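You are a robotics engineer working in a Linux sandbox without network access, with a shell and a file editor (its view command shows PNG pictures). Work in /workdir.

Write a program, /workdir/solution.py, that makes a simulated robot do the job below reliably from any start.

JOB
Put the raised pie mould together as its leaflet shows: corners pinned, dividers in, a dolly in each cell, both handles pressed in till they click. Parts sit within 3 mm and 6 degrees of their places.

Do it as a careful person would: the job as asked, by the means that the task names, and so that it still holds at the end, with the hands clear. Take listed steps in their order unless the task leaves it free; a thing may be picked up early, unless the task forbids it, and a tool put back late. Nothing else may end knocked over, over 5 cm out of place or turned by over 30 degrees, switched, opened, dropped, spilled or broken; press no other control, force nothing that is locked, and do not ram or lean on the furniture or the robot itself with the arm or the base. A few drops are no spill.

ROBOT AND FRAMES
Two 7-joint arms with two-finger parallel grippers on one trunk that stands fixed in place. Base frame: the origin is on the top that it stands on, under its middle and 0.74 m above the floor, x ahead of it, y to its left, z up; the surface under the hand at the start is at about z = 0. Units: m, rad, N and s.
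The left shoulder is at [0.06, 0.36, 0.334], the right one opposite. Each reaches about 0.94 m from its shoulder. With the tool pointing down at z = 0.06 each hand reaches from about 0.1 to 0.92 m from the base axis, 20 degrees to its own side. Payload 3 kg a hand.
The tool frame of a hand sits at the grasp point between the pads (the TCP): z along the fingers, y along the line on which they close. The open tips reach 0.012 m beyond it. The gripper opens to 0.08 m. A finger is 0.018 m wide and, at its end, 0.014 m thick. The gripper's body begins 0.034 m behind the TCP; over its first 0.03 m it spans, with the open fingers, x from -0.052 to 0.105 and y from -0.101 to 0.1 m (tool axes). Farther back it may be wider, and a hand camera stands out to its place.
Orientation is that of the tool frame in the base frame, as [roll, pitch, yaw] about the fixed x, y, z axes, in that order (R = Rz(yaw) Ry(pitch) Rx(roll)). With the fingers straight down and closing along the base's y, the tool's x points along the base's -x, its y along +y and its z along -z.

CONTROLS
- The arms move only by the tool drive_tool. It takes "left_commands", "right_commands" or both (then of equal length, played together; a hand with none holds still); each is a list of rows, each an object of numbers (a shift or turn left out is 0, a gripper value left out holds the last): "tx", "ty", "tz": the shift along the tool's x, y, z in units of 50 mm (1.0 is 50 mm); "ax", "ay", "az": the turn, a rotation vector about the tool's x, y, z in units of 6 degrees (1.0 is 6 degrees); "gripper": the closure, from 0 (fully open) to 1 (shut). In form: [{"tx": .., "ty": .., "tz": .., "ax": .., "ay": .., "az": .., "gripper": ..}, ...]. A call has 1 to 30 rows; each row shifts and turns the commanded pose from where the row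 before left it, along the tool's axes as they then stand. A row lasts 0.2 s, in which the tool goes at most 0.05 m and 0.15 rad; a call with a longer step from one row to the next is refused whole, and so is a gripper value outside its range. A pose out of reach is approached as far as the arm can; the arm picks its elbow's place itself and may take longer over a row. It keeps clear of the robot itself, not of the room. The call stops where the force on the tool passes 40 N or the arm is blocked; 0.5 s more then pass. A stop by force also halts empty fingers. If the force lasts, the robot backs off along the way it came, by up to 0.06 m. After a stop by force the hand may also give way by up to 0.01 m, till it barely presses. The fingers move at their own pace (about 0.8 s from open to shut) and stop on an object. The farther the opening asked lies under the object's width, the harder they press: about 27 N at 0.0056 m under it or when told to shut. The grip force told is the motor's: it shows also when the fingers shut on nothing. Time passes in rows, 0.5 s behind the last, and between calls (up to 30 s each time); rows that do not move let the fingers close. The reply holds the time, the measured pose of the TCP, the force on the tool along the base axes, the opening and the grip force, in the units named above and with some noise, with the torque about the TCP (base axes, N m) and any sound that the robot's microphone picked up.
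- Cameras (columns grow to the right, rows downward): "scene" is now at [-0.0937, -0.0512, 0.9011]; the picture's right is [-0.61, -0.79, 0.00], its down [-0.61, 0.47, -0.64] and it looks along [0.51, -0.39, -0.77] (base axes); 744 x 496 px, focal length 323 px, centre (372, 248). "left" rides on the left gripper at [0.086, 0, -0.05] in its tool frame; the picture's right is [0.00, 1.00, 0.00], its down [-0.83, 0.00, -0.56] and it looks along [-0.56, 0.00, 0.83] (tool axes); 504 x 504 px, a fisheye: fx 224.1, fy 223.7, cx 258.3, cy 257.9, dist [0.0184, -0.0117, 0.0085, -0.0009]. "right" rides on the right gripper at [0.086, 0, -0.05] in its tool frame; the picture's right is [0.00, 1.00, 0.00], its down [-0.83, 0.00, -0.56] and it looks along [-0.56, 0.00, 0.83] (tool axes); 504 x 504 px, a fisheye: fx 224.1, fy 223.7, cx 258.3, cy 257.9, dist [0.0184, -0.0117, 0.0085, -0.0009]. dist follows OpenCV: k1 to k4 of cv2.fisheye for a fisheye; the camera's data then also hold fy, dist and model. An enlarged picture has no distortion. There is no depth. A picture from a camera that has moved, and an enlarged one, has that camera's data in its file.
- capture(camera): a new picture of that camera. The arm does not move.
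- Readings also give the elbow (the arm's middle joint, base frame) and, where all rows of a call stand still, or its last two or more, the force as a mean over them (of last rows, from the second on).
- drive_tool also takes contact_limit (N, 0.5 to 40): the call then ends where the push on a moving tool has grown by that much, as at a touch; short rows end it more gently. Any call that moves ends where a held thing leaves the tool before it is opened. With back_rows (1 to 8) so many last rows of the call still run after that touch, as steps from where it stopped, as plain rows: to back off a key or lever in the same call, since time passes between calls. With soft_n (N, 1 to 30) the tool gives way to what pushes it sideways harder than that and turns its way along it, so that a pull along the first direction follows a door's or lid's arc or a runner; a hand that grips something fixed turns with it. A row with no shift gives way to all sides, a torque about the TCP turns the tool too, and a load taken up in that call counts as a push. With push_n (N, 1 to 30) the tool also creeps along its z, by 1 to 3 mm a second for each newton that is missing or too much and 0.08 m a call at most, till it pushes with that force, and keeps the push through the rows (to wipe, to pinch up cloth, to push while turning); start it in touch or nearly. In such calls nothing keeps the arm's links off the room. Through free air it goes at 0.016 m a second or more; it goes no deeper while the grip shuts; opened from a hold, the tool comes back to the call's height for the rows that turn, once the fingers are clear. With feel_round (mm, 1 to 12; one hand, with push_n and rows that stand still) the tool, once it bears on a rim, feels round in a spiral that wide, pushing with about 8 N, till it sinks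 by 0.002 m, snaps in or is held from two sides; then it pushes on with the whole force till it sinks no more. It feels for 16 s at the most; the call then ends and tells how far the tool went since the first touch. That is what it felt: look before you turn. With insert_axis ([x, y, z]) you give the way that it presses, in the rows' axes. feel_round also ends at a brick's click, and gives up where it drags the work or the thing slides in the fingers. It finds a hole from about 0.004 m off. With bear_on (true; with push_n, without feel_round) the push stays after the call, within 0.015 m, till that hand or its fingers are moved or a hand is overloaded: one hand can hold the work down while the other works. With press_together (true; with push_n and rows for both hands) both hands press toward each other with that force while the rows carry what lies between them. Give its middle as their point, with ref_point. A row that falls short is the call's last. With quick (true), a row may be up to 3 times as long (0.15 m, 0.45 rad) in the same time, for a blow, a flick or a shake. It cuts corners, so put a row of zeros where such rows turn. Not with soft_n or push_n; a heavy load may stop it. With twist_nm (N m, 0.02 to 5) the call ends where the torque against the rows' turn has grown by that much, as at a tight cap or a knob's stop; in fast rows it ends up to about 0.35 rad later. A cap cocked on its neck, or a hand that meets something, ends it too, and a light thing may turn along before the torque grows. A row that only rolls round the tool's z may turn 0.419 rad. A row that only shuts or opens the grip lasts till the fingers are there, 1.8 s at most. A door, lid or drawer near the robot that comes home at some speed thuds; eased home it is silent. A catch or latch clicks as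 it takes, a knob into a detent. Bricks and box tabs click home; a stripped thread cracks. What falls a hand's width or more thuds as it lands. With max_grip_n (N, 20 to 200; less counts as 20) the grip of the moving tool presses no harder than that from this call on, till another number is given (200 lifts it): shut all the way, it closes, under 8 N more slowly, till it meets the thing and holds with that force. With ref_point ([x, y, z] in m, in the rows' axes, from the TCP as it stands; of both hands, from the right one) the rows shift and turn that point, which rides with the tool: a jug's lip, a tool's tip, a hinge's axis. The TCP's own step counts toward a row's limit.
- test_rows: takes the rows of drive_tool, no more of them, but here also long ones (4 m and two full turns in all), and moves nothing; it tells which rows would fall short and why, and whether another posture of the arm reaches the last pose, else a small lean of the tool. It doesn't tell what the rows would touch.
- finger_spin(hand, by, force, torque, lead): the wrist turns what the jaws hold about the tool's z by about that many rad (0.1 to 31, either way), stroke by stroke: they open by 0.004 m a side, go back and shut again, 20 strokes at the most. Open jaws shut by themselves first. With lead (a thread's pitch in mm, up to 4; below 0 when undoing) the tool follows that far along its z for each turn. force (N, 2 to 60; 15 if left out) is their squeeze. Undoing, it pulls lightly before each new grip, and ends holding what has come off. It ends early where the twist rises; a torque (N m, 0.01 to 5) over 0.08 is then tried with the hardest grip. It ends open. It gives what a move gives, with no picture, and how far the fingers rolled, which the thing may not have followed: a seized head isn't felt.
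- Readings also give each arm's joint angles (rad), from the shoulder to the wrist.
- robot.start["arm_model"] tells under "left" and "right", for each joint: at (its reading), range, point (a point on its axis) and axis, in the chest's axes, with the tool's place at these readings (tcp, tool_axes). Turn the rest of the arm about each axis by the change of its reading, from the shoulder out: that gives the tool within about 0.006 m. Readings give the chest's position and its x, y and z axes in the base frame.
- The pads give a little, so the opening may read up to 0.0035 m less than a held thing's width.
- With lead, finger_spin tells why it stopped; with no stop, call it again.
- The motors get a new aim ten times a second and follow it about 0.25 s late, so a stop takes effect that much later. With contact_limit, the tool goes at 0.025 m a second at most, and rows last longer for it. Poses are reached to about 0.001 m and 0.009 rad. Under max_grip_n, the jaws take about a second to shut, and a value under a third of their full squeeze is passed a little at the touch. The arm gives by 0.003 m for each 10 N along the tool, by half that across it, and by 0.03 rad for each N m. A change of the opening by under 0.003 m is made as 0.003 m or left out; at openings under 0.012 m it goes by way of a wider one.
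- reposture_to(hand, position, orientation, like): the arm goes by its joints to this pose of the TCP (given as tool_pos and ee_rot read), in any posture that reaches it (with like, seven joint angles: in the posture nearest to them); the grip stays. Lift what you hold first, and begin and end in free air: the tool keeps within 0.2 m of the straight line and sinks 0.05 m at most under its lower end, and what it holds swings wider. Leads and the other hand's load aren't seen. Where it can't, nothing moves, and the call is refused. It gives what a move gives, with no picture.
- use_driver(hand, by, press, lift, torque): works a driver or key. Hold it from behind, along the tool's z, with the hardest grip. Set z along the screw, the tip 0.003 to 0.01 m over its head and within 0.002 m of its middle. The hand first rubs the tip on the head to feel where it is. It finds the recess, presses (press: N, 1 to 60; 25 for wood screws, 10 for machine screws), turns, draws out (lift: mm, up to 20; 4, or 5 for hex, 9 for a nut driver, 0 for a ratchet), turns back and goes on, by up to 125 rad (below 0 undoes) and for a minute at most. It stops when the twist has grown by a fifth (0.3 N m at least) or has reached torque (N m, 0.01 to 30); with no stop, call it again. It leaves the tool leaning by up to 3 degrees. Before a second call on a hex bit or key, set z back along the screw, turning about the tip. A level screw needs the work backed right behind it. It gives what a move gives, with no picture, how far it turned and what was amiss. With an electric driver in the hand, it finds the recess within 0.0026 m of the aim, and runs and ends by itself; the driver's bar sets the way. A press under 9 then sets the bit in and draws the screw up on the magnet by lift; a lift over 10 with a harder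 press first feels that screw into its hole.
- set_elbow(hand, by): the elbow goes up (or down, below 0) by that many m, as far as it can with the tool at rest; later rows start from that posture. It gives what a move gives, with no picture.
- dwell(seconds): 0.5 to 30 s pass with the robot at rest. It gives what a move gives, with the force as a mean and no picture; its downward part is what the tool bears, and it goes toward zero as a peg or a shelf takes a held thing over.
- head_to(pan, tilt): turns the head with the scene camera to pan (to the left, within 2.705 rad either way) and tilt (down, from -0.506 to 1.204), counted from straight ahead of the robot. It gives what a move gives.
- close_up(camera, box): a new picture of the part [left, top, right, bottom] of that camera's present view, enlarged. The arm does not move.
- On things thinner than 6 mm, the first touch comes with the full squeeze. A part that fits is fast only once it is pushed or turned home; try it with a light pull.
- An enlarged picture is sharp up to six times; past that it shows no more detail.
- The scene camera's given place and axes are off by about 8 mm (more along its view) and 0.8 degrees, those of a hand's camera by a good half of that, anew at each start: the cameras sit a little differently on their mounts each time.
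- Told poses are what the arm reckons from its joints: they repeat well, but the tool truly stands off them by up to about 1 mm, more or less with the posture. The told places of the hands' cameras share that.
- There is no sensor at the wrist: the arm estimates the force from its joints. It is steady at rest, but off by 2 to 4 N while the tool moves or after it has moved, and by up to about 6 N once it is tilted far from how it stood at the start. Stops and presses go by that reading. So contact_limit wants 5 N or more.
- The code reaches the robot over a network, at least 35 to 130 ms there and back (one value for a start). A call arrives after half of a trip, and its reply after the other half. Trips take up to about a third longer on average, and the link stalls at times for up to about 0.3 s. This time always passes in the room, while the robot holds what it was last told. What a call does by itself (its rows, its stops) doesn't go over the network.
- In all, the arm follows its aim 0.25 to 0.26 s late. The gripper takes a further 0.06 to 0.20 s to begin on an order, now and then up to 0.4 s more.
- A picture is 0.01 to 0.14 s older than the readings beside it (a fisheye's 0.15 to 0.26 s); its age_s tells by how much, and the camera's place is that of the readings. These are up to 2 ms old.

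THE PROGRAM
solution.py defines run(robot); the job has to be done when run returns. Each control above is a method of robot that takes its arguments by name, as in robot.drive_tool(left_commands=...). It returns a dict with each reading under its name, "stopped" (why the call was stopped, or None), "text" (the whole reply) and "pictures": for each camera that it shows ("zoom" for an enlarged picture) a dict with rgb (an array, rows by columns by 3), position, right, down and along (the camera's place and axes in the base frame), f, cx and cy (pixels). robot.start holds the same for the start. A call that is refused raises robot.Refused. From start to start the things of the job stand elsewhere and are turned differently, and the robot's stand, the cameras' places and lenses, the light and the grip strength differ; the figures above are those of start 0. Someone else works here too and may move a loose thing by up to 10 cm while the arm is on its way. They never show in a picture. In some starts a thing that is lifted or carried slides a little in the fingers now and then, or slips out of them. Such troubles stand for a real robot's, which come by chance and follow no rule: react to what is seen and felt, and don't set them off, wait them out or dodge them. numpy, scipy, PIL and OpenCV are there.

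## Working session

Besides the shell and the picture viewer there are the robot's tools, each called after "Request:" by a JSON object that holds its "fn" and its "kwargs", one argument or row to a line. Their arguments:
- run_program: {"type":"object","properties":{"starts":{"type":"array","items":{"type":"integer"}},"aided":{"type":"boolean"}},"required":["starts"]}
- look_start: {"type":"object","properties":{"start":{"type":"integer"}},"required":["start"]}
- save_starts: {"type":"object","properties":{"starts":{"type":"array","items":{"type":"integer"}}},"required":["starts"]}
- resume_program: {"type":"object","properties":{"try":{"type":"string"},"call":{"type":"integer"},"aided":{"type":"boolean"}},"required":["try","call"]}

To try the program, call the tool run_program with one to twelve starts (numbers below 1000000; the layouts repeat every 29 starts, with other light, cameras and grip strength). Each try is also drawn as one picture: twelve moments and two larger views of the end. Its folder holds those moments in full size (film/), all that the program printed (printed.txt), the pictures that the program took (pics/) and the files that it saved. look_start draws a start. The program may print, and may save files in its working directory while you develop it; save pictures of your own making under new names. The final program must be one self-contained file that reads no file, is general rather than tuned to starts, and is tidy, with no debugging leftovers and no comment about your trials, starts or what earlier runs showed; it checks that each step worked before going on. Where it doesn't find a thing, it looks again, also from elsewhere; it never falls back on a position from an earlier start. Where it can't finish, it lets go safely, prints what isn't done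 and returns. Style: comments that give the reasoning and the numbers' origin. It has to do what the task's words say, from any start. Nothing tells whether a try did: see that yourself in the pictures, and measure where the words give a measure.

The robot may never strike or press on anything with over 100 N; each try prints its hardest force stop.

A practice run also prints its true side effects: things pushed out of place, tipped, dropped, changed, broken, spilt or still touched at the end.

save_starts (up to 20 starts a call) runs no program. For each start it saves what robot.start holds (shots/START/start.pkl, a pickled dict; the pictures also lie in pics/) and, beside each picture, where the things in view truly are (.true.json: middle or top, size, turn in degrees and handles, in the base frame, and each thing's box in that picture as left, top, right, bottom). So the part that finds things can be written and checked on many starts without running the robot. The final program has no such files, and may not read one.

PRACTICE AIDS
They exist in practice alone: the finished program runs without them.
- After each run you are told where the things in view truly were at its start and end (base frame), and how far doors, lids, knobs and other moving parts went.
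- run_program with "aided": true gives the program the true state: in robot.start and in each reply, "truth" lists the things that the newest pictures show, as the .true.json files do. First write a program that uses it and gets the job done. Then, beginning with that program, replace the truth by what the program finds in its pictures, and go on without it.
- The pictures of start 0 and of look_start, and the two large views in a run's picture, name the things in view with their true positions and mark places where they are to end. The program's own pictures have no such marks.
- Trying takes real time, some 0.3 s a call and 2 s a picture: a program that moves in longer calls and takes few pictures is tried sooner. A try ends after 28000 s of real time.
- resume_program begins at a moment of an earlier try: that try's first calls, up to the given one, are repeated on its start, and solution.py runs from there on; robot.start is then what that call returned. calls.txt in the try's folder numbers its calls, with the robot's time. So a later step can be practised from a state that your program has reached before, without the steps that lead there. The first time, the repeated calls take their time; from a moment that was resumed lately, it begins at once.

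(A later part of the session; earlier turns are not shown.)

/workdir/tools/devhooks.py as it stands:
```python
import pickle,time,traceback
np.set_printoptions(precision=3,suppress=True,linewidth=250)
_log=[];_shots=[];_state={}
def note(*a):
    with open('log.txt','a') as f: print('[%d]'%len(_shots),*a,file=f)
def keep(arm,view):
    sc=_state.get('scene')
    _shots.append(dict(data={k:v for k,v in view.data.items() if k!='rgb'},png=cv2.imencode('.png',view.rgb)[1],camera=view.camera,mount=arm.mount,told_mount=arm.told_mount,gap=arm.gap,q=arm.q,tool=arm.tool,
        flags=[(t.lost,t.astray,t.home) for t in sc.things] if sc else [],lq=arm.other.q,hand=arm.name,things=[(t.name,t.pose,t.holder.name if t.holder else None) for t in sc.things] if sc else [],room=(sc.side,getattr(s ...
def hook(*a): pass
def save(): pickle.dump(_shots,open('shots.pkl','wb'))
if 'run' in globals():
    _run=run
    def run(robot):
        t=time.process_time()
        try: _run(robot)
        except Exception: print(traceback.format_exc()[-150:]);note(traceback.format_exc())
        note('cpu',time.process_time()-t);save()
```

View /workdir/view/a.png

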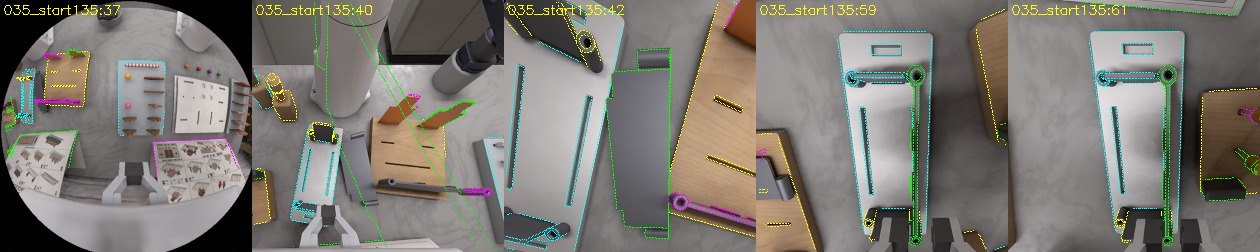

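```bash
cd /workdir; ls; wc src/*.py; cat tools/build.py; cat exp/x10.py; cat exp/x9.py; cat tools/resume.py
```

```text
cases.json
exp
pics
runs
shots
solution.py
src
start0
tools
view
   107    351   2488 src/a_head.py
   110    652   4904 src/b_shape.py
   249   1551  10000 src/c_parts.py
   149   1051   7598 src/d_view.py
   341   2287  17475 src/e_scene.py
   155    959   8289 src/e_stray.py
   208   1519  10949 src/f_arm.py
   328   2133  15714 src/g_plan.py
   219   1668  12233 src/g_rescue.py
   146    877   7737 src/h_robot.py
   662   3631  32158 src/i_job.py
  2674  16679 129545 total
"""build.py dev|final [extra.py]: concatenates src/*.py into solution.py"""
import sys,glob,re
mode=sys.argv[1]
s=''.join(open(f).read().strip('\n')+'\n\n\n' for f in sorted(glob.glob('/workdir/src/*.py'))).rstrip('\n')+'\n'
if mode=='final':
    s='\n'.join(l for l in s.split('\n') if not re.match(r'\s*(note|keep)\(',l) and not l.endswith('#dev'))
else:
    s+='\n\n'+open('/workdir/tools/devhooks.py').read()
    for f in sys.argv[2:]: s+='\n\n'+open(f).read()
compile(s,'solution.py','exec')
open('/workdir/solution.py','w').write(s)
_put=Job.put;_done=set()
def _dropping(self,plan):
    arm,part=self.arm,plan.part
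    R=_state.setdefault('R',np.random.default_rng(int(abs(self.scene.rack.pose[:2,3]).sum()*1e7)))
    if part.kind not in _done and part.kind.name in DROPS and (R.random()<.6 or len(self.scene.loose(part.kind))==1):
        _done.add(part.kind);mode='lift'
        if R.random()<.5:
            mode='transit';path=[arm.q]+Route(self.room(arm),arm.q,plan.over_place).find();k=R.integers(len(path)-1)
            for q in path[1:k+1]+[path[k]+R.random()*(path[k+1]-path[k])]: arm.go(q)
            arm.over=None
        else: arm.line(raised(arm.aim,-R.uniform(0,max(part.pose[2,3]-.06,0))))
        note('DROP',part.name,mode,part.pose[:3,3],_state['time']);arm.open_to(part.width+.008);arm.open_to(0);self.feel_grip()
    return _put(self,plan)
Job.put=_dropping
DROPS=[k.name for k in ORDER]
_un=Job.undone
def _undone(self):
    if 'n0' not in _state: _state['n0']=len(_un(self))
    u=_un(self)
    return [] if len(u)<_state['n0'] and not any(t.astray or t.lost for t in self.scene.things) else u
Job.undone=_undone
Job.withdraw=lambda s:None
import json
_init=Job.__init__
def _restored(job,robot):
    if robot.start['time']<1: return _init(job,robot)
    C=json.load(open('/workdir/cases.json'));key=min(C,key=lambda k:abs(C[k][0]-robot.start['time'])*.001+norm(np.array(C[k][1])-robot.start['right_joint angles']))
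    run,shot,*name=key.split(':');S=pickle.load(open(f'/workdir/runs/{run}/shots.pkl','rb'));s=S[int(shot)];note('CASE',key,robot.start['time'],C[key][0])
    for c in ('right','left'): robot.start.setdefault('pictures',{}).update(robot.capture(camera=c)['pictures'])
    _init(job,robot);sc=job.scene;job.arm.mount=s['mount'];job.arm.calibrated=True
    job.unseen=[] if any(n=='tray' for n,T,h in s['things']) else [(Thing('tray',TRAY),[])]
    sc.side,sc.back,sc.left=s['room'];KD={k.name:k for k in ORDER};H=dict(base=sc.base,rack=sc.rack,block=sc.block,tray=Thing('tray',TRAY),right=job.arm,left=job.arm.other)
    for n,T,h in s['things']:
        t=H.get(n) or Thing(n,KD[n].shape if n in KD else LEAFLET,kind=KD.get(n));t.put(T,None);sc.things.append(t)
    for t,(n,T,h) in zip(sc.things,s['things']):
        if h: t.put(T,H[h]);t.home=t.clicked=h=='base'
        if h in('left','right'): t.taken=t.local;t.width=H[h].gap
    for t,f in zip(sc.things,s.get('flags',[])): t.lost,t.astray,t.home=f
    if name: sc.lose(max((t for t in sc.things if t.name==name[0] and not t.holder),key=lambda t:t.pose[2,3]))
    for x in S[:8]:
        if x['data'].get('model')=='fisheye' and abs(x['tool'][2,3]-.34)<.01 and x['gap']<.05 and not x['things']:
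            sc.first_views.append(View({**x['data'],'rgb':cv2.imdecode(x['png'],1)},x['camera']));_shots.append(x)
Job.__init__=_restored
```

```bash
cd /workdir; cat src/i_job.py
```

```text
# ------------------------------------------------------------------------------- job

TOUCH = 8  # N; the force reading wanders by up to 4 N in a move


class Job:
    def __init__(self, robot):
        self.arm, self.left = Arm(robot, "right"), Arm(robot, "left")
        self.arm.other, self.left.other = self.left, self.arm
        self.scene = scene = Scene()
        _state['scene'] = self.scene  #dev
        self.bar = SURE      # support below which a thing counts as moved
        self.troubles = Trouble, robot.Refused
        # What is still to be found on the table, each with the kit that stands in it.
        self.unseen = [(Thing("leaflet", LEAFLET), []) for _ in range(2)]
        self.unseen += [(scene.base, []), (scene.rack, IN_RACK), (Thing("tray", TRAY), []),
                        (scene.block, IN_BLOCK)]
        self.unseen += [(Thing(DOLLY.name, DOLLY.shape, kind=DOLLY), []) for _ in range(3)]

    @property
    def held(self):
        return self.scene.load(self.arm)

    # ---- getting about

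    def room(self, arm):
        load = self.scene.load(arm)
        return Room(self.scene, arm, arm.gap, load, load and (load.shape, load.local))

    def travel(self, q, arm=None):
        arm = arm or self.arm
        arm.over, room = None, self.room(arm)
        for _ in range(3):
            exact = all(map(arm.go, Route(room, arm.q, q).find()))
            there = np.allclose(arm.aim, arm.chain(q)[8])
            if exact or there and np.isfinite(strain(room, arm.q[None])[0]):
                arm.over = arm.aim
                return self.feel_grip()
        arm.shunned.append(q)
        raise Trouble("the arm does not take the posture that was planned")

    def visit(self, poses):
        """Go to the handiest of some poses of the tool; False if the arm reaches none."""
        room = self.room(self.arm)
        q = np.vstack([np.zeros((0, 7))] + [self.arm.postures(T) for T in poses])
        if len(q):
            cost = strain(room, q) + 0.2 * norm(q - self.arm.q) + abs(q[:, 2])
            cost[room.for_hand(self.arm.chain(q)[:, 8]) < 0.02] = np.inf
            if np.isfinite(cost.min()):
                self.travel(q[cost.argmin()])
                return True
        return False

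    def approach(self, T):
        """Go down to T: quickly above the tallest things, then feeling the way."""
        arm = self.arm
        quick = backed(T, max(0.108 - self.room(arm).hand.lowest(T[None])[0], 0.004))
        free = quick[2, 3] > arm.aim[2, 3] - 0.015 or arm.line(quick)
        if not (free and arm.line(T, contact_limit=TOUCH)):
            raise Trouble("the hand met something on its way down")
        if apart(arm.tool, T) > 0.004:
            arm.shunned.append(arm.q)
            raise Trouble("the arm fell short")

    def lower(self, T, point, close):
        """Go down to T so that a point of the tool ends close to its line; False at a touch.

        The joints' friction leaves a miss that hardly changes while the way stays the same.
        So the hand steps aside first, and always arrives from above.
        """
        arm, aim = self.arm, T
        for _ in range(4):
            lag = (apply(arm.aim, point) - apply(arm.tool, point))[:2]
            aim = flat(*0.6 * (lag - (aim - T)[:2, 3])) @ aim
            above = backed(aim, max(apart(arm.aim, aim), 0.006))
            if not arm.line(above, aim, contact_limit=TOUCH):
                return False
            miss = apply(T, point) - apply(arm.tool, point)
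            note('      miss', (miss * 1000).round(1), 'lag', (lag * 1000).round(1), (turn_of(inv(T) @ arm.tool) * 1000).round(), arm.force)
            if norm(miss) > 0.005:
                arm.shunned.append(arm.q)
                raise Trouble("the arm fell short")
            if norm(miss[:2]) < close:
                break
        return True

    def rise(self):
        """Go back up to the height from which the hand came."""
        arm = self.arm
        if arm.over is not None and arm.over[2, 3] > arm.aim[2, 3] + 0.002:
            steep = (backed(arm.aim, 1) - arm.aim)[2, 3]
            if not arm.line(backed(arm.aim, (arm.over - arm.aim)[2, 3] / steep)):
                self.feel_grip()
                raise Trouble("the hand was stopped on its way up")

    # ---- looking

    def overview(self, again):
        """Whole pictures from above the table; the second time from other sides."""
        views = []
        for y in (-0.42, -0.18, 0.08) if not again else (0.0, -0.3, -0.46, -0.7):
            views += self.picture_from_above(y, again)
        return views

    def picture_from_above(self, y, again=False):
        # 0.34 m up the hand is above the leaflets, and the camera sees the table's whole depth.
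        poses = [flat(0.42, y, 0.34) @ hand_down(PI, 0.3)]
        if again:
            poses = [flat(x, y, 0.28) @ hand_down(yaw, 0.4)
                     for x in (0.3, 0.38) for yaw in (-PI / 2, 0, PI / 2)]
        ready = self.visit(poses) and (self.arm.calibrated or self.arm.calibrate())
        return [self.arm.look()] if ready else []

    def survey(self):
        """Find whatever is not known yet, or no longer where it was."""
        scene, views = self.scene, []
        for again in (False, True):
            views += self.overview(again)
            if not views:
                continue
            if scene.side is UNSEEN:
                scene.side = TopView(views).table_side() or UNSEEN
            if scene.side is not UNSEEN and scene.side < -0.73 and not again:
                views += self.picture_from_above(-0.6)
            scene.first_views = scene.first_views or views[:]
            missing = self.find_all(TopView(views, self.held))
            if not missing and scene.side is not UNSEEN:
                return
        raise Trouble(f"the {missing or 'edge of the table'} is not to be seen")

    def find_all(self, top):
        """Bring the scene up to date from a top view; returns the name of what is missing."""
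        scene = self.scene
        for thing in scene.present():
            if thing.astray and not thing.holder:
                scene.lose(thing)
            elif not thing.holder:
                fit = scene.measure_on_table(thing, top.nearest(thing.pose))
                if fit.support > (0 if thing.shape in (LEAFLET, TRAY) else SURE):
                    thing.put(on_table(fit.pose), None)
                elif not scene.find(thing, top, True):
                    if not thing.kind:
                        return thing.name
                    scene.lose(thing)
        while self.unseen:
            thing, kit = self.unseen[0]
            group = [thing] + [Thing(kind.name, kind.shape, T, thing, kind) for kind, T in kit]
            scene.things += group
            if not scene.find(thing, top, False):
                del scene.things[-len(group):]
                if thing.shape not in (LEAFLET, TRAY) or not scene.things:  # not the other kit's
                    return thing.name
            elif thing.shape is LEAFLET:  # it leans on the back wall
                scene.back = min(scene.back, thing.corners()[:, 0].max())
            elif thing.shape in (RACK, TRAY):
                scene.left = thing.corners()[:, 1].max() + 0.02
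            del self.unseen[0]
        return next((part.name for part in scene.things if part.lost and not self.seek(part, top)),
                    None)

    def look_round(self, part, T):
        """Close pictures of a part at T from three sides, each about 25 degrees off the vertical."""
        views, middle = [], apply(T, part.shape.middle())
        size = norm(np.ptp(part.shape.corners(), axis=0)) / 2 + 0.025
        self.arm.open_to(0.08)
        for side in np.arange(3) * 2 * PI / 3 + PI:
            for off in 0.1, 0.04:
                eye = flat(*middle[:2], 0.22 + middle[2], side) @ flat(off) @ flat(yaw=-side)
                poses = [eye @ hand_down(yaw, lean) @ pose(-self.arm.mount[:3, 3])
                         for yaw in np.arange(12) * PI / 6 for lean in (0.1, 0.4, 0.7)]
                if self.visit([P for P in poses
                               if unit(apply(inv(P @ self.arm.mount), middle))[2] > 0.92]):
                    views.append(self.arm.look(middle + size * SIDES))
                    break
        return views

    def seek(self, part, top):
        """Find a lost part, however it lies: look closely wherever it seems to be."""
        scene = self.scene
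        for guess in itertools.islice(suspects(scene, part, top), 5):
            views = self.look_round(part, guess)
            if views:
                spots = apply(guess, part.shape.middle())[:2] + RNG.normal(0, 0.015, (3000, 2))
                guesses = [guess] + Hunt(scene, part, views).best(spots, 60000)
                fit = scene.measure_freely(part, views, guesses, resting=True)
                note('SEEK', part.name, apply(fit.pose, part.shape.middle()), fit.pose[2, :3], fit.support, fit.evidence)
                if fit.support > (LIKELY if len(views) > 1 else SURE):
                    part.put(fit.pose, None)
                    scene.settle(part, scene.right_way_round(part, views))
                    return True
        return False

    def prepare(self):
        """Park the left arm, find the kit and measure where the hand's camera sits."""
        left = self.left
        if abs(left.q - REST).max() > 0.3:  # draw it in before it swings
            self.travel(np.r_[left.q[0], -0.3, 0, 2.1, 0, 1.3, left.q[6]], left)
            self.travel(REST, left)
        self.survey()

    def locate(self, thing):
        """Measure anew, from above, where a thing is; returns the picture."""
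        view = self.arm.look(thing.corners())
        if thing.astray:
            fit = self.scene.measure_freely(thing, [view], [thing.pose], 1)
        else:
            thing.put(on_table(thing.pose), None)
            fit = self.scene.measure_on_table(thing, [view])
            if fit.support < self.bar:  # what stands in it has some play
                fit = self.scene.measure_on_table(thing, [view], alone=True)
        if fit.support < self.bar - 0.1 * thing.astray:
            raise Trouble(f"the {thing.name} is not where it was")
        thing.put(fit.pose, thing.holder)
        return view

    def slipped(self):
        """The parts that a hand should hold, but on which its fingers have shut too far."""
        return [part for arm in (self.arm, self.left) for part in self.scene.riders(arm)
                if arm.gap < 0.5 * part.width]

    def feel_grip(self):
        for part in self.slipped():
            raise Trouble(f"the {part.name} has slipped out of the fingers")

    def see_hold(self, part):
        """Measure from scratch how a part sits in a hand: slid, swung or, if round, spun."""
        hand = part.holder
        view = hand.look(part.corners())
        guesses = [raised(part.pose, -z * MM) for z in (0, 7, 14)]
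        guesses += [hand.tool @ pose(turn=swing * Y) @ part.local for swing in (-0.3, -0.15, 0.15, 0.3)]
        spins = [flat(yaw=k * PI / 6) for k in ((0, -1, 1) if part.kind is DOLLY else [0])]
        same = self.scene.measure(part, [view], STEADY)
        fit = self.scene.measure_freely(part, [view], [T @ spin for T in guesses for spin in spins])
        note('HOLD', part.name, (inv(hand.tool) @ fit.pose - part.local)[:3] @ np.r_[part.shape.middle(), 1] * 1000, turn_of(inv(hand.tool) @ fit.pose @ inv(part.local)), '%.2f %d same %.2f %d' % (fit.support, fit.evidence, same.support, same.evidence))
        if fit.support > LIKELY and fit.evidence > 1.15 * same.evidence:  # clearly better
            part.put(fit.pose, hand)
            part.taken = part.local
        return view

    def see_grip(self, view):
        """Measure how the held part sits in the fingers: as before, slid or twisted.

        Seen edge-on or half hidden, a part fits the picture in many poses.  So the old pose
        is given up only where its edges are missing and another pose fits clearly better.
        """
        arm, part = self.arm, self.held
        self.feel_grip()
        part.put(arm.tool @ part.taken, arm)
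        pads = flat(*arm.tool[:3, 3], np.arctan2(-arm.tool[0, 1], arm.tool[1, 1]))
        fit = functools.partial(self.scene.measure, part, [view], pivot=pads)
        roll = 14 if part.kind is PIN else 5  # flat pads align all but a pin's short head
        best = fit((1.5, 0.6, 1.2, roll, 10, 6), starts=[np.eye(4)] * 4)
        slides = [flat(z=z * MM) for z in (13, 7, -6, -10, -13, -16, -20, -26)]
        others = fit((1.5, 0.6, 2.2, roll, 12, 6), starts=slides), fit(TWISTED, starts=[np.eye(4)] * 3)
        other = max(others, key=lambda f: f.support)
        if other.support > max(1.13 - best.doubt, SURE):
            best, part.taken = other, inv(arm.tool) @ other.pose
            note('   SLID', others.index(other))
        # From above the camera judges heights to 4 mm only; the slot it stood in tells better.
        part.put(raised(best.pose, (arm.tool @ part.taken - best.pose)[2, 3]), arm)

    # ---- moving a part

    def grasp(self, plan):
        """Shut the fingers on a part; returns where it stood, or None if the plan is stale."""
        arm, scene, part = self.arm, self.scene, plan.part
        slotted = bool(part.holder) and not part.astray
        arm.open_to(plan.width + TAKE_PLAY)
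        self.travel(plan.over_part)
        planned = part.pose
        above = self.locate(part.holder if slotted else part)
        if apart(planned, part.pose) > 0.01 or norm(turn_of(inv(planned) @ part.pose)) > 0.12:
            note('STALE')
            return None

        def grip():  # the pads set upright a part that leans in its slot
            return (part.pose if part.astray else upright(part.pose, plan.grip[2, 3])) @ plan.grip

        self.approach(backed(grip(), 0.028))
        view = arm.look(part.corners())
        fit = (scene.measure(part, [view], part.kind.play) if slotted else
               scene.measure_freely(part, [above, view], [part.pose], 1) if part.astray else
               scene.measure_on_table(part, [above, view]))
        if fit.support < self.bar - (0.15 if slotted or part.astray else 0.05):
            part.lost = self.bar < SURE  # one poor look is not enough for that
            raise Trouble(f"the {part.name} is not under the fingers")
        slot = part.local
        part.put(fit.pose, part.holder)
        T, part.local = grip(), slot if slotted else part.local
        if not self.lower(backed(T, 0.004 * plan.pinch), np.zeros(3), 0.0012):
            raise Trouble(f"the fingers met something at the {part.name}")
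        if plan.pinch:  # a flat part is 3 or 4 mm high: the tips have to touch what it lies on
            arm.line(backed(arm.aim, -0.011), step=0.002, contact_limit=6)
            arm.line(arm.tool)
            note('   pinch', (arm.tool - T)[:3, 3] * 1000, arm.force)
        part.lost = True  # till the fingers have felt it
        self.shut(arm, plan)
< truncated lines 298-344 >
... + 2)
        arm.line(pose(-0.004 * unit(way)) @ arm.aim)
        self.rise()
        self.survey()

    def leave(self, arm, width):
        """Open a hand that shares a part with the other one, and take it out of the way."""
        arm.open_to(width + TAKE_PLAY)
        if not (arm.line(drawn(arm.aim, 0.03), step=0.006) and arm.line(drawn(arm.aim, 0.07))):
            raise Trouble("the hands caught on each other")
        self.travel(REST, arm)

    def pass_over(self, part):
        """Pass a part from the hand that holds it to the other one."""
        scene, giver, taker = self.scene, part.holder, part.holder.other
        self.see_hold(part)
        q, plan = plan_pass(scene, giver, part)
        note('PASS', taker.name, plan.cost, plan.width, plan.grip[:3, 3], plan.grip[:3, 2], plan.pinch)
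        self.travel(REST, taker)
        sighted = taker.calibrated or taker.calibrate()
        taker.open_to(plan.width + TAKE_PLAY)
        self.travel(q, giver)
        self.travel(plan.over_part, taker)
        taker.over = giver.over = None
        planned = part.pose @ plan.grip
        views = [self.see_hold(part)]
        T = part.pose @ plan.grip
        if apart(T, planned) > 0.005 or norm(turn_of(inv(planned) @ T)) > 0.1:
            note('STALE')
            return
        try:
            for by in 0.045, 0:  # the taker aims by its own camera, which shares its arm's error
                if sighted:
                    views.append(taker.look(part.corners()))
                    fit = scene.measure(part, views[1:], NEARLY, pivot=T, starts=[np.eye(4)] * 4)
                    note('   taker sees', (inv(T) @ fit.pose @ plan.grip)[:3, 3] * 1000, fit.support)
                    T = fit.pose @ plan.grip if fit.support > 0.3 else T
                if not taker.line(drawn(T, by + 0.035), drawn(T, by), contact_limit=TOUCH):
                    raise Trouble(f"the {taker.name} hand met the {part.name} too early")
            grip = inv(scene.right_way_round(part, views)) @ part.pose @ plan.grip
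            self.shut(taker, plan)
        except Trouble:
            self.leave(taker, plan.width)
            raise
        width, part.width, part.astray, part.taken = part.width, plan.width, plan.pinch, inv(grip)
        part.put(taker.tool @ part.taken, taker)
        self.leave(giver, width)

    def insert(self, plan):
        """Lower the held part into its place; True if it went all the way."""
        arm, scene, part, holder = self.arm, self.scene, plan.part, plan.holder

        def goal(above):
            return pose_of(holder) @ plan.place @ flat(z=above) @ inv(part.local)

        def height():
            self.feel_grip()
            return (part.pose - pose_of(holder) @ plan.place)[2, 3]

        def look_down(by):
            view = arm.look(np.vstack([part.corners(), part.corners() - [0, 0, by]]))
            self.see_grip(view)
            return view

        gates = part.kind.gates if holder else [0.008]
        look_down(0.015)
        above = self.locate(holder) if holder else None
        self.approach(goal(gates[0] + 0.009))
        view = look_down(height())
        if holder:  # by its own edges: what stands in it has half a millimetre of play
            holder.put(scene.measure(holder, [above, view], STEADY, alone=True).pose, None)
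        short = early(part.kind, inv(part.local))

        def sink(force):
            # The hand aims too deep, so that it is the seat that stops it, and slowly at the end.
            levels = [short] if short else np.array([4, 2, 0, -2, -4, -8]) * MM
            steps = [raised(arm.aim, level - height()) for level in levels if level < height()]
            return not steps or arm.line(*steps, contact_limit=force)

        def stuck():
            """On a rim.  A part that binds deep down is left in, or it would lift a wall out."""
            note('   binds', height() * 1000, arm.force) if height() > short + 0.004 else 0
            return height() > min(gates[-1] / 2, 0.025)

        if all(self.lower(goal(gate + 0.003), part.local[:3, 3], 0.0007) for gate in gates):
            sink(TOUCH)
        if holder and stuck():  # a chamfer that meets the rim has to nudge the loose base first
            sink(TOUCH + 4)
        for _ in range(2):      # a pin has two knuckles to find
            if holder and stuck() and arm.feel_in(12):
                sink(TOUCH)
            else:
                break
        note('   seat', (inv(pose_of(holder) @ plan.place) @ part.pose)[:3, 3] * 1000, arm.force)
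        seated = not stuck() and height() > short - 0.005
        arm.line(arm.tool)
        return seated

    def press(self, done):
        """Push down by 2 mm (7 N) at a time till done() holds; a catch takes up to 25 N."""
        arm = self.arm
        for _ in range(14):
            if done() or arm.force[2] > 30 or not arm.line(raised(arm.aim, -0.002)):
                break
            note('   press', arm.tool[2, 3], arm.force, arm.clicks)
        arm.line(arm.tool)
        return done()

    def let_go(self, top, width):
        """Open the fingers and draw their tips a centimetre above the given height."""
        arm = self.arm
        arm.open_to(width + PUT_PLAY)
        if not arm.line(backed(arm.aim, top + 0.012 - fingertip(arm.aim)[2]), step=0.008):
            raise Trouble("the fingers caught on something")

    def put(self, plan):
        arm, scene, part = self.arm, self.scene, plan.part
        clicks, in_base = arm.clicks, plan.holder is scene.base
        for _ in range(3):
            self.travel(plan.over_place)
            if self.insert(plan) or arm.clicks > clicks:
                break
            if not arm.line(raised(arm.aim, 0.015), step=0.003, contact_limit=20):
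                self.feel_grip()
                break  # it sticks: the rest is done from the top
            self.rise()
        else:
            raise Trouble(f"the {part.name} does not go into its place")
        short, top = early(part.kind, inv(part.local)), part.corners()[:, 2].max()
        pushed = (part.pose - pose_of(plan.holder) @ plan.place)[:2, 3]
        if in_base and part.kind is HANDLE:
            part.clicked = self.press(lambda: arm.clicks > clicks)
        if in_base and part.kind is LONG:  # at the inner sides of their slots they wedge a divider
            arm.line(pose(0.0012 * part.pose[:3, 1]) @ arm.aim)
        part.put(pose_of(plan.holder) @ plan.place, plan.holder)
        self.let_go(top, plan.width)
        if in_base:
            if norm(pushed) > 0.002:
                self.locate(scene.base)
            part.home = not short and (part.clicked or part.kind is not HANDLE) and self.sits(part)
            if not part.home:
                self.press_on_top(part)
        self.rise()

    def sits(self, part):
        """Whether the camera sees a part within the task's 3 mm and 6 degrees of its place."""
        fit = self.scene.measure(part, [self.arm.look(part.corners())], part.kind.play)
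        return fit.support > LIKELY and norm(fit.x[:3]) < 0.003 and norm(fit.x[3:]) < np.radians(6)

    def press_on_top(self, part):
        """Press a part home with the shut fingertips, and feel that it stands at its height."""
        arm, clicks = self.arm, self.arm.clicks
        arm.open_to(0)
        if arm.gap > 0.0015:
            raise Trouble("there is something between the fingers")
        top = apply(part.pose, part.shape.bounds()[1] * [0, 0, 1])
        T = pose(top - fingertip(arm.aim)) @ arm.aim
        arm.line(raised(T, (arm.aim - T)[2, 3]), raised(T, -0.008), contact_limit=TOUCH)
        if part.kind is HANDLE and not part.clicked:
            part.clicked = self.press(lambda: arm.clicks > clicks)
        elif (arm.tool - T)[2, 3] > 0.0015:
            self.press(lambda: (arm.tool - T)[2, 3] < 0.0005)
        note('   patted', (arm.tool - T)[2, 3], arm.force)
        if abs((arm.tool - T)[2, 3]) > 0.003:
            self.scene.lose(part)
            raise Trouble(f"the {part.name} does not sit in its place")
        if part.kind is HANDLE and not part.clicked:
            raise Trouble("the handle did not click")
        part.home = True

    def press_again(self, part):
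        """Go back to a part that stands in its place but is not known to be home."""
        self.arm.open_to(0)
        self.travel(plan_press(self.scene, self.arm, part))
        self.locate(self.scene.base)
        self.press_on_top(part)
        self.rise()

    def tow(self, plan):
        """Drag the base by a part that stands in it."""
        arm, base = self.arm, self.scene.base
        if self.grasp(plan) is None:
            raise Trouble("the base has been moved")
        start, end = on_table(base.pose), inv(base.pose) @ plan.place
        held = inv(start) @ arm.aim
        path = tow_path(start, np.r_[end[:2, 3], 0, yaw_of(end)])
        free = arm.line(*[T @ held for T in path], contact_limit=20)
        note('   towed', arm.force, arm.gap, arm.tool[:3, 3] - arm.aim[:3, 3])
        arm.line(arm.tool)
        base.put(on_table(arm.tool @ inv(held)), None)
        self.let_go(plan.part.corners()[:, 2].max(), plan.width)
        self.rise()
        self.locate(base)
        if not free:
            raise Trouble("the base did not slide freely")

    # ---- the whole

    def get_clear(self):
        """Take the hand up after a step that went wrong."""
        arm = self.arm
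        arm.line(arm.aim)
        if not self.held:
            arm.open_to(arm.gap + PUT_PLAY)
        for part in self.slipped() + [part for part in self.scene.things if part.lost]:
            self.scene.lose(part)
        self.rise()
        if self.scene.things:
            self.travel(REST, self.left)

    def persist(self, step):
        """Do a step; after trouble look again and repeat it, with less trust in the first look."""
        self.bar, trouble = SURE, None
        for _ in range(9):
            try:
                if trouble:
                    print(f"Looking again, because {trouble}.")
                    note('TROUBLE', trouble)
                    self.get_clear()
                    self.survey()
                return step()
            except self.troubles as error:
                trouble, self.bar = error, max(self.bar - 0.06, 0.3)
        raise trouble

    def make_room(self):
        """Drag the base to where the rest is easier to reach; False if it is best left alone."""
        parts = self.scene.riders(self.scene.base)
        for kind in HANDLE, LONG, SHORT:
            part = next((part for part in parts if part.kind is kind and part.home), None)
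            if part:
                plan = plan_tow(self.scene, self.arm, part)
                if plan:
                    self.tow(plan)
                return bool(plan)
        return False

    def work_on(self, kind):
        """Do the next thing that the parts of a kind need."""
        arm, scene = self.arm, self.scene
        for part in scene.riders(scene.base):
            if not part.home:
                self.press_again(part)
        for part in scene.riders(self.left) + scene.riders(arm):
            if part.astray:
                return self.pass_over(part)
        parts = sorted(scene.loose(kind), key=lambda part: -part.pose[1, 3])  # by the wall last
        parts = scene.riders(arm) or parts
        fallen = [part for part in parts if part.astray]
        plan = self.plan_rescue(fallen[0]) if fallen else plan_move(scene, arm, parts)
        if plan:
            note('PICK', plan.cost, plan.width, plan.grip[:3, 3], plan.grip[:3, 2]) if plan.pinch else note('MOVE', kind.name, plan.holder and plan.holder.name, plan.place[:2, 3], 'cost %.1f lean %.2f' % (plan.cost, np.arcsin(plan.grip[2, 0])), plan.over_part.round(1), plan.over_place.round(1), 't', _state['time'])
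            if not self.held:
                self.take(plan)
            if self.held and not plan.pinch:
                self.put(plan)
        elif fallen:
            self.nudge(fallen[0])
        elif self.held:
            self.pass_over(self.held)
        elif parts and not self.make_room():
            raise Trouble(f"the hand has no way to move a {kind.name}")

    def plan_rescue(self, part):
        """What to take when a part has fallen; None if that part had better be pushed first."""
        arm, scene = self.arm, self.scene
        plan = tilt_of(part.pose) < 0.5 and plan_move(scene, arm, [part]) or plan_pick(scene, arm, part)
        # Above a cost of 7 a pinch is both shallow and askew: it is tried once pushes did no good.
        if plan and (not plan.pinch or plan.cost < 7 + 2 * part.nudges):
            return plan
        # Its fellows may be in the way; they go first, unless it lies in theirs.
        base = Boxes.of([(BASE, scene.base.pose)])
        if base.to_points(apply(part.pose, part.shape.points) * (X + Y)).min() < 0.02:
            return None
        return plan_move(scene, arm, [other for other in scene.loose(part.kind) if not other.astray])

    def undone(self):
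        """The parts that are not home yet, in the leaflet's order."""
        return [part for kind in ORDER for part in self.scene.things
                if part.kind is kind and not part.home]

    def assemble(self):
        self.persist(self.prepare)
        towing = [SHORT, LONG, HANDLE]  # the first of each pair gives the hand a grip on the base
        for _ in range(100):  # fifteen parts, a few of them moved twice, and ample to spare
            if not self.undone():
                return
            kind = self.undone()[0].kind
            if kind in towing and [part.astray for part in self.scene.loose(kind)] == [False] and not self.held:
                towing.remove(kind)
                self.persist(self.make_room)
            self.persist(functools.partial(self.work_on, kind))
        raise Trouble("the work does not get on")

    def withdraw(self):
        """Set down what the hand still holds, and take the hand well above the work."""
        with contextlib.suppress(*self.troubles):
            self.get_clear()
            if self.held:
                spots = free_spots(self.scene, self.held)
                plans = (plan_transfer(self.scene, self.arm, self.held, holder, [T])
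                         for holder, T in spots)
                for plan in itertools.islice(filter(None, plans), 1):
                    self.put(plan)
        with contextlib.suppress(*self.troubles):
            self.picture_from_above(-0.3)


def run(robot):
    job = Job(robot)
    try:
        job.assemble()
        print("The mould is together: every part is in its place and both handles have clicked.")
    except job.troubles as trouble:
        left = collections.Counter(part.name for part in job.undone())
        names = ", ".join(f"{count} x {name}" for name, count in left.items())
        print(f"Not finished, because {trouble}. Not in place: {names or 'all parts'}.")
        note('GAVE UP', trouble)
    job.withdraw()
```

```bash
cd /workdir; sed -n 296,346p src/i_job.py; cat src/g_rescue.py
```

```text
        part.lost = True  # till the fingers have felt it
        self.shut(arm, plan)
        part.lost = False
        return fit.pose

    def shut(self, arm, plan):
        """The pads give by up to 3.5 mm; a part that is pinched askew turns and gets narrower."""
        arm.open_to(0)
        note('   gap', arm.gap, arm.force)
        least = max(plan.width - (0.025 if plan.pinch else 0.0035), 0.0015)
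        if not least < arm.gap < plan.width + 0.003:
            raise Trouble(f"the fingers shut to {arm.gap / MM:.1f} mm on the {plan.part.name}")

    def take(self, plan):
        arm, part = self.arm, plan.part
        stood = self.grasp(plan)
        if stood is None:
            return
        part.astray = plan.pinch
        if part.astray:
            part.width = float(arm.gap)
            part.taken = squared(part.kind, inv(arm.tool) @ stood, part.width)
        else:  # the pads draw the part into their middle plane; within that it stays as it stood
            miss = inv(arm.tool) @ stood @ plan.grip
            part.taken = pose(miss[:3, 3] * [1, 0, 1], turn_of(miss) * [0, 1, 0]) @ inv(plan.grip)
            part.width = plan.width
        part.put(arm.tool @ part.taken, arm)
        if not arm.line(backed(arm.aim, 0.028), contact_limit=25):  # a pin stands 26 mm deep
            raise Trouble(f"the {part.name} did not come out freely")
        self.rise()
        self.feel_grip()

    def nudge(self, part):
        """Push a fallen part some way along with the shut fingers, and see where it ends."""
        arm = self.arm
        part.nudges += 1
        if part.nudges > 8:
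            raise Trouble(f"the {part.name} lies where the hand has no grip on it")
        over, start, end = plan_nudge(self.scene, arm, part)
        note('NUDGE', fingertip(start), (end - start)[:2, 3], start[:3, 2])
        arm.open_to(0)
        self.travel(over)
        self.locate(part)
        self.approach(raised(start, 0.004))
        low = fingertip(start)[2] < self.scene.ground(fingertip(start)[None])[0] + 0.004
        arm.line(raised(start, -0.008 * low), step=0.002, contact_limit=6)
        self.scene.lose(part)
        way = (end - start)[:3, 3]
        arm.line(pose(way) @ arm.tool, contact_limit=TOUCH + 2)
        arm.line(pose(-0.004 * unit(way)) @ arm.aim)
        self.rise()
# ------------------------------------------------------- planning for a fallen part
# A fallen part is picked up by whatever grip there is room for.  The left hand then takes it
# over in mid-air, and the right one takes it back with its usual grip.

MID_AIR = (0.28, -0.2, 0.22), (0.42, 0.05, 0.36)  # corners of the space where the hands meet
APART = 0.008  # between the hands: each arm may be 1 mm off, the part in the fingers 3 mm


@functools.cache
def pinches(kind, ahead, lean, skew, count):
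    """Random grips at a kind's PINCHES as rows like those of grips(), the firmest first.

    The tool points along `ahead` (part's frame), give or take `lean` about the line on which
    the fingers close; that line is off square by up to `skew`, which the pads set right.
    """
    part, rows = Boxes.of([(kind.shape, np.eye(4))]), []
    for xs, zs, axis, width in PINCHES[kind]:
        axis = unit(np.cross(Z, ahead + 1e-6 * X)) if axis is None else axis
        if abs(axis @ ahead) > 0.8:
            continue
        across, draw = unit(np.cross(axis, ahead)), functools.partial(RNG.uniform, size=count)
        points = np.c_[draw(*xs) * RNG.choice([-1, 1], count), np.zeros(count), draw(*zs)]
        yaw, roll, tilt = (most * draw(-1, 1) * draw(0, 1) for most in (skew, skew, lean))
        turn = Rotation.from_euler("ZXZ", np.c_[yaw, roll, PI * RNG.integers(2, size=count)])
        R = np.c_[across, axis, np.cross(across, axis)] @ turn.as_matrix()
        # How far the fingertips go past the pinch: a thin part on the table leaves no room.
        depth = draw(-1, 10) if skew else np.full(count, 10)
        corner = 10.3 * abs(np.cos(tilt)) + 8.9 * abs(np.sin(tilt))
        tools = np.tile(np.eye(4), (count, 1, 1))
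        tools[:, :3, 3] = (points + (depth - corner)[:, None] * R[:, :, 2]) * MM
        tools[:, :3, :3] = R @ Rotation.from_rotvec(np.outer(tilt, Y)).as_matrix()
        askew = np.hypot(yaw, roll)
        span = width + 3 * np.ceil((width / np.cos(askew) + 18 * np.tan(askew) - width - 1.5) / 3)
        cost = (0.3 * (10 - depth) + 0.05 * norm(points - kind.shape.middle() / MM)
                + 7 * askew + abs(tilt))
        # A leaning finger reaches a flat thing with its corner only: ask for 12 mm of either pad.
        firm = (depth + 3 - width / 2 * abs(roll) > 6 * abs(np.sin(2 * tilt))) & (span < 76)
        for gap in np.unique(span[firm]):
            chosen = np.flatnonzero(firm & (span == gap))
            hand = hand_boxes(min(gap * MM + TAKE_PLAY, 0.08))
            for by in 0, 0.012, 0.024, 0.04:  # the tips have to get past knuckles and ribs
                if len(chosen):
                    chosen = chosen[part.to_boxes(hand, drawn(tools[chosen], by), 0.003) > 0.002]
            rows += [(cost[i], tools[i], gap * MM) for i in chosen]
    return sorted(rows, key=lambda row: row[0])


def stray_grips(taking, part):
    """Grips for a part that lies anyhow, of those for which the hand has room."""
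    rows, found = pinches(part.kind, tuple(-part.pose[2, :3].round(2)), 1.4, 0.6, 6000), []
    for width in {row[2] for row in rows}:
        some = [row for row in rows if row[2] == width]
        free = taking.room(width).for_hand(part.pose @ np.array([row[1] for row in some]))
        found += itertools.compress(some, free > HAND_ROOM)
    return sorted(found, key=lambda row: row[0])


def plan_pick(scene, arm, part):
    """The firmest grip that the arm has on a part that lies anyhow, or None."""
    taking, best = way_to_take(scene, arm, part), None
    for extra, grip, width in stray_grips(taking, part)[:1000]:
        if best and best.cost < extra + 0.6:
            break
        over, cost = taking(part.pose @ grip, width)
        better = extra + cost.min(initial=np.inf) < (best.cost if best else np.inf)
        if better and any(between_grips(part.kind, (grip, width), grips(part.kind)[:40])):
            best = Plan(extra + cost.min(), part, grip, width, over[cost.argmin()], pinch=True)
    return best


def pushed(room, part, T, step):
    """Yield the tool's and the part's pose as shut fingers push it along, while both have room.

    The fingers are slippery, so they push square to the surface that they meet; the part gives
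    way as if its weight rested on all its edges alike.
    """
    P, points, hand = part.pose, part.shape.points[::4], hand_boxes(0)
    gyration = apply(P, points)[:, :2].var(0).sum()
    # Its pose is known to 2 mm, so some of its points seem to lie within what it touches.
    sunk = [(room.small.to_points(apply(raised(P, 0.002), points)) == 0).sum() + 6]
    while room.for_hand(T[None])[0] > HAND_ROOM and sunk[-1] <= sunk[0]:
        yield T, P
        T, world = pose(step) @ T, apply(P, points)
        gaps = hand.to_points(apply(inv(raised(T, -0.002)), world[:, None] + 1e-4 * np.array([0 * X, X, Y])))
        i = gaps[:, 0].argmin()
        normal = np.r_[gaps[i, 1:] - gaps[i, 0], 0] / 1e-4
        if gaps[i, 0] < 0.003:
            middle = apply(P, part.shape.middle())
            moment = np.cross(world[i] - middle, normal)[2]
            push = (0.003 - gaps[i, 0]) / (normal @ normal + moment ** 2 / gyration + 0.1)
            P = pose(middle + push * normal, push * moment / gyration * Z) @ pose(-middle) @ P
            sunk.append((room.small.to_points(apply(raised(P, 0.002), points)) == 0).sum())
            if room.large.to_points(world).min() == 0 or world[:, 0].min() < min(-step[0] * 99, 0.02):
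                return


def beside(scene, room, part, count=4000):
    """Yield random poses of the shut hand with its tips just beside a part."""
    points, boxes = apply(part.pose, part.shape.points), Boxes.of([(part.shape, part.pose)])
    hands = [hand_down(yaw, lean) for yaw, lean in RNG.normal((0, 0.15), (9, 0.5), (count, 2))]
    tools = np.array([pose(-fingertip(T)) @ T for T in hands])
    offsets = tools[:, :3, 3].copy()
    for _ in range(60):
        tips = RNG.uniform(points.min(0) - 0.025, points.max(0) + (0.025, 0.025, -0.002), (count, 3))
        tips[:, 2] = np.maximum(tips[:, 2], scene.ground(tips) + 0.003)
        tools[:, :3, 3] = tips + offsets
        near = tools[abs(boxes.to_boxes(room.hand, tools, 0.01) - 0.006) < 0.003]
        yield from near[room.for_hand(near) > HAND_ROOM]


def plan_nudge(scene, arm, part):
    """(posture, start, end) of a push with the shut fingers that gives the hand room at a part."""
    around, beyond = Room(scene, arm, 0), Room(scene, arm, 0, without=part)
    points, found = apply(part.pose, part.shape.points), []
    later, twin = scene.imagine()
    for T in itertools.islice(beside(scene, around, part), 1500):
        step = 0.002 * unit((points[RNG.integers(len(points))] - fingertip(T)) * (X + Y))
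        over, cost = descents(around, T, 0.05)
        way = list(itertools.islice(pushed(beyond, part, T, step), RNG.integers(15, 45) * bool(len(over))))
        q = over
        for tool, _ in way[::5] + way[-1:]:
            q = arm.follow(q, tool)
            cost = np.maximum(cost, strain(beyond, q))
        if np.isfinite(cost).any() and norm(apply(way[-1][1], part.shape.points) - points).max() > 0.01:
            twin[part].put(way[-1][1], None)
            pick = plan_pick(later, arm, twin[part])
            # Where no one push is enough, any push gives the next one a new chance.
            found.append((0.3 * cost.min() + (pick.cost if pick else 99), over[cost.argmin()], T, way[-1][0]))
            note('      nudge', found[-1][0], len(way), (way[-1][1] - part.pose)[:2, 3], yaw_of(way[-1][1] @ inv(part.pose)))
            if len(found) == 25:
                break
    if not found:
        raise Trouble(f"the hand has no way to get at the {part.name}")
    return min(found, key=lambda row: row[0])[1:]


def squared(kind, T, gap):
    """A part's pose in the hand once the pads, which shut to that gap, have set it square."""
    faces = [T[1, :3] * (X + Y if axis is None else axis)
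             for _, _, axis, width in PINCHES[kind] if abs(width * MM - gap) < 0.005]
    face = unit(max(faces, key=norm, default=T[1, :3]))
    return pose(turn=np.cross(T[:3, :3] @ face, Y)) @ T


def lever(part, T, grip):
    """The arm on which a part at T pulls round the line between the pads by its weight."""
    return abs(np.cross(part.shape.middle() - grip[:3, 3], T[2, :3]) @ grip[:3, 1])


def passable(given, given_width, taken, taken_width):
    """Whether one hand can come to its grip on a part, and the other then leave its own."""
    giver, taker = (hand_boxes(round(width + TAKE_PLAY, 3)) for width in (given_width, taken_width))
    T = inv(given) @ taken
    return all(giver.to_boxes(taker, np.array([drawn(T, by), raised(T, by)])).min() > APART
               for by in np.linspace(0, 0.1, 11))


@functools.cache
def helping_grips(kind):
    """Pinches from all sides, the firmest first; faces are held more firmly than edges."""
    rows = [(cost + 20 * width, grip, width)
            for ahead in SIDES for cost, grip, width in pinches(kind, tuple(ahead), 0, 0, 1)]
    return sorted(rows, key=lambda row: row[0])


def between_grips(kind, present, wanted):
    """Yield the helping grips that go with the present grip and with one of the wanted ones."""
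    for cost, *grip in helping_grips(kind):
        if passable(*present, *grip):
            fitting = (extra for extra, *other in wanted if passable(*grip, *other))
            yield from ((cost + extra, *grip) for extra in itertools.islice(fitting, 1))


def useful_grips(scene, arm, part):
    """The usual grips with which a part goes to a place, or at least to a spot on the way."""
    kind, rows = part.kind, []
    putting = way_to_put(scene, arm.beside(REST, 0.08), part)
    goals = [(0, scene.base.pose @ T) for T in scene.open_places(kind)]
    goals += [(4, pose_of(holder) @ T) for holder, T in free_spots(scene, part)[:2]]
    for extra, grip, width in grips(kind)[:150]:
        costs = (detour + putting(raised(T @ turn @ grip, early(kind, grip)), width)[1].min(initial=np.inf)
                 for detour, T in goals for turn in kind.symmetries())
        rows += [(extra + cost, grip, width) for cost in itertools.islice(filter(np.isfinite, costs), 1)]
    return sorted(rows, key=lambda row: row[0])


def stations(scene, arm, part):
    """(cost, pose, posture) in which an arm holds its part out and can draw back, the best first."""
    room = Room(scene, arm.beside(REST, 0.08), part.width + TAKE_PLAY, without=part)
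    grip, found = inv(part.local), []
    for turn in Rotation.random(200, RNG).as_rotvec():
        T = pose(RNG.uniform(*MID_AIR), turn)
        back, cost = descents(room, T @ grip, LIFT, drawn)
        cost = cost + 0.2 * norm(back - arm.q) + 30 * lever(part, T, grip)
        if len(back):
            found.append((cost.min(), T, arm.follow(back[[cost.argmin()]], T @ grip)[0]))
    return sorted(found, key=lambda row: row[0])


def plan_pass(scene, giver, part):
    """The giver's posture, and the other arm's plan to take over the part that it holds."""
    taker, present, best = giver.other, (inv(part.local), part.width), None
    wanted = useful_grips(scene, giver if giver.name == "right" else taker, part)
    options = [(cost + 20, *grip, True) for cost, *grip in between_grips(part.kind, present, wanted)]
    if taker.name == "right":
        options += [(*row, False) for row in wanted if passable(*present, *row[1:])]
    held_out = [(cost, T, q, taker.beside(q, part.width + TAKE_PLAY))
                for cost, T, q in stations(scene, giver, part)[:50]]
    for extra, grip, width, pinch in sorted(options, key=lambda row: row[0])[:30]:
        for cost, T, q, other in held_out:
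            if best and best[1].cost < extra + cost + 1:
                break
            over, more = descents(Room(scene, other, width + TAKE_PLAY, part), T @ grip, 0.09, drawn)
            more = more + extra + cost + 0.2 * norm(over - taker.q) + 30 * lever(part, T, grip)
            if more.min(initial=np.inf) < (best[1].cost if best else np.inf):
                best = q, Plan(more.min(), part, grip, width, over[more.argmin()], pinch=pinch)
    if not best:
        raise Trouble(f"the hands have no way to pass the {part.name}")
    return best
```

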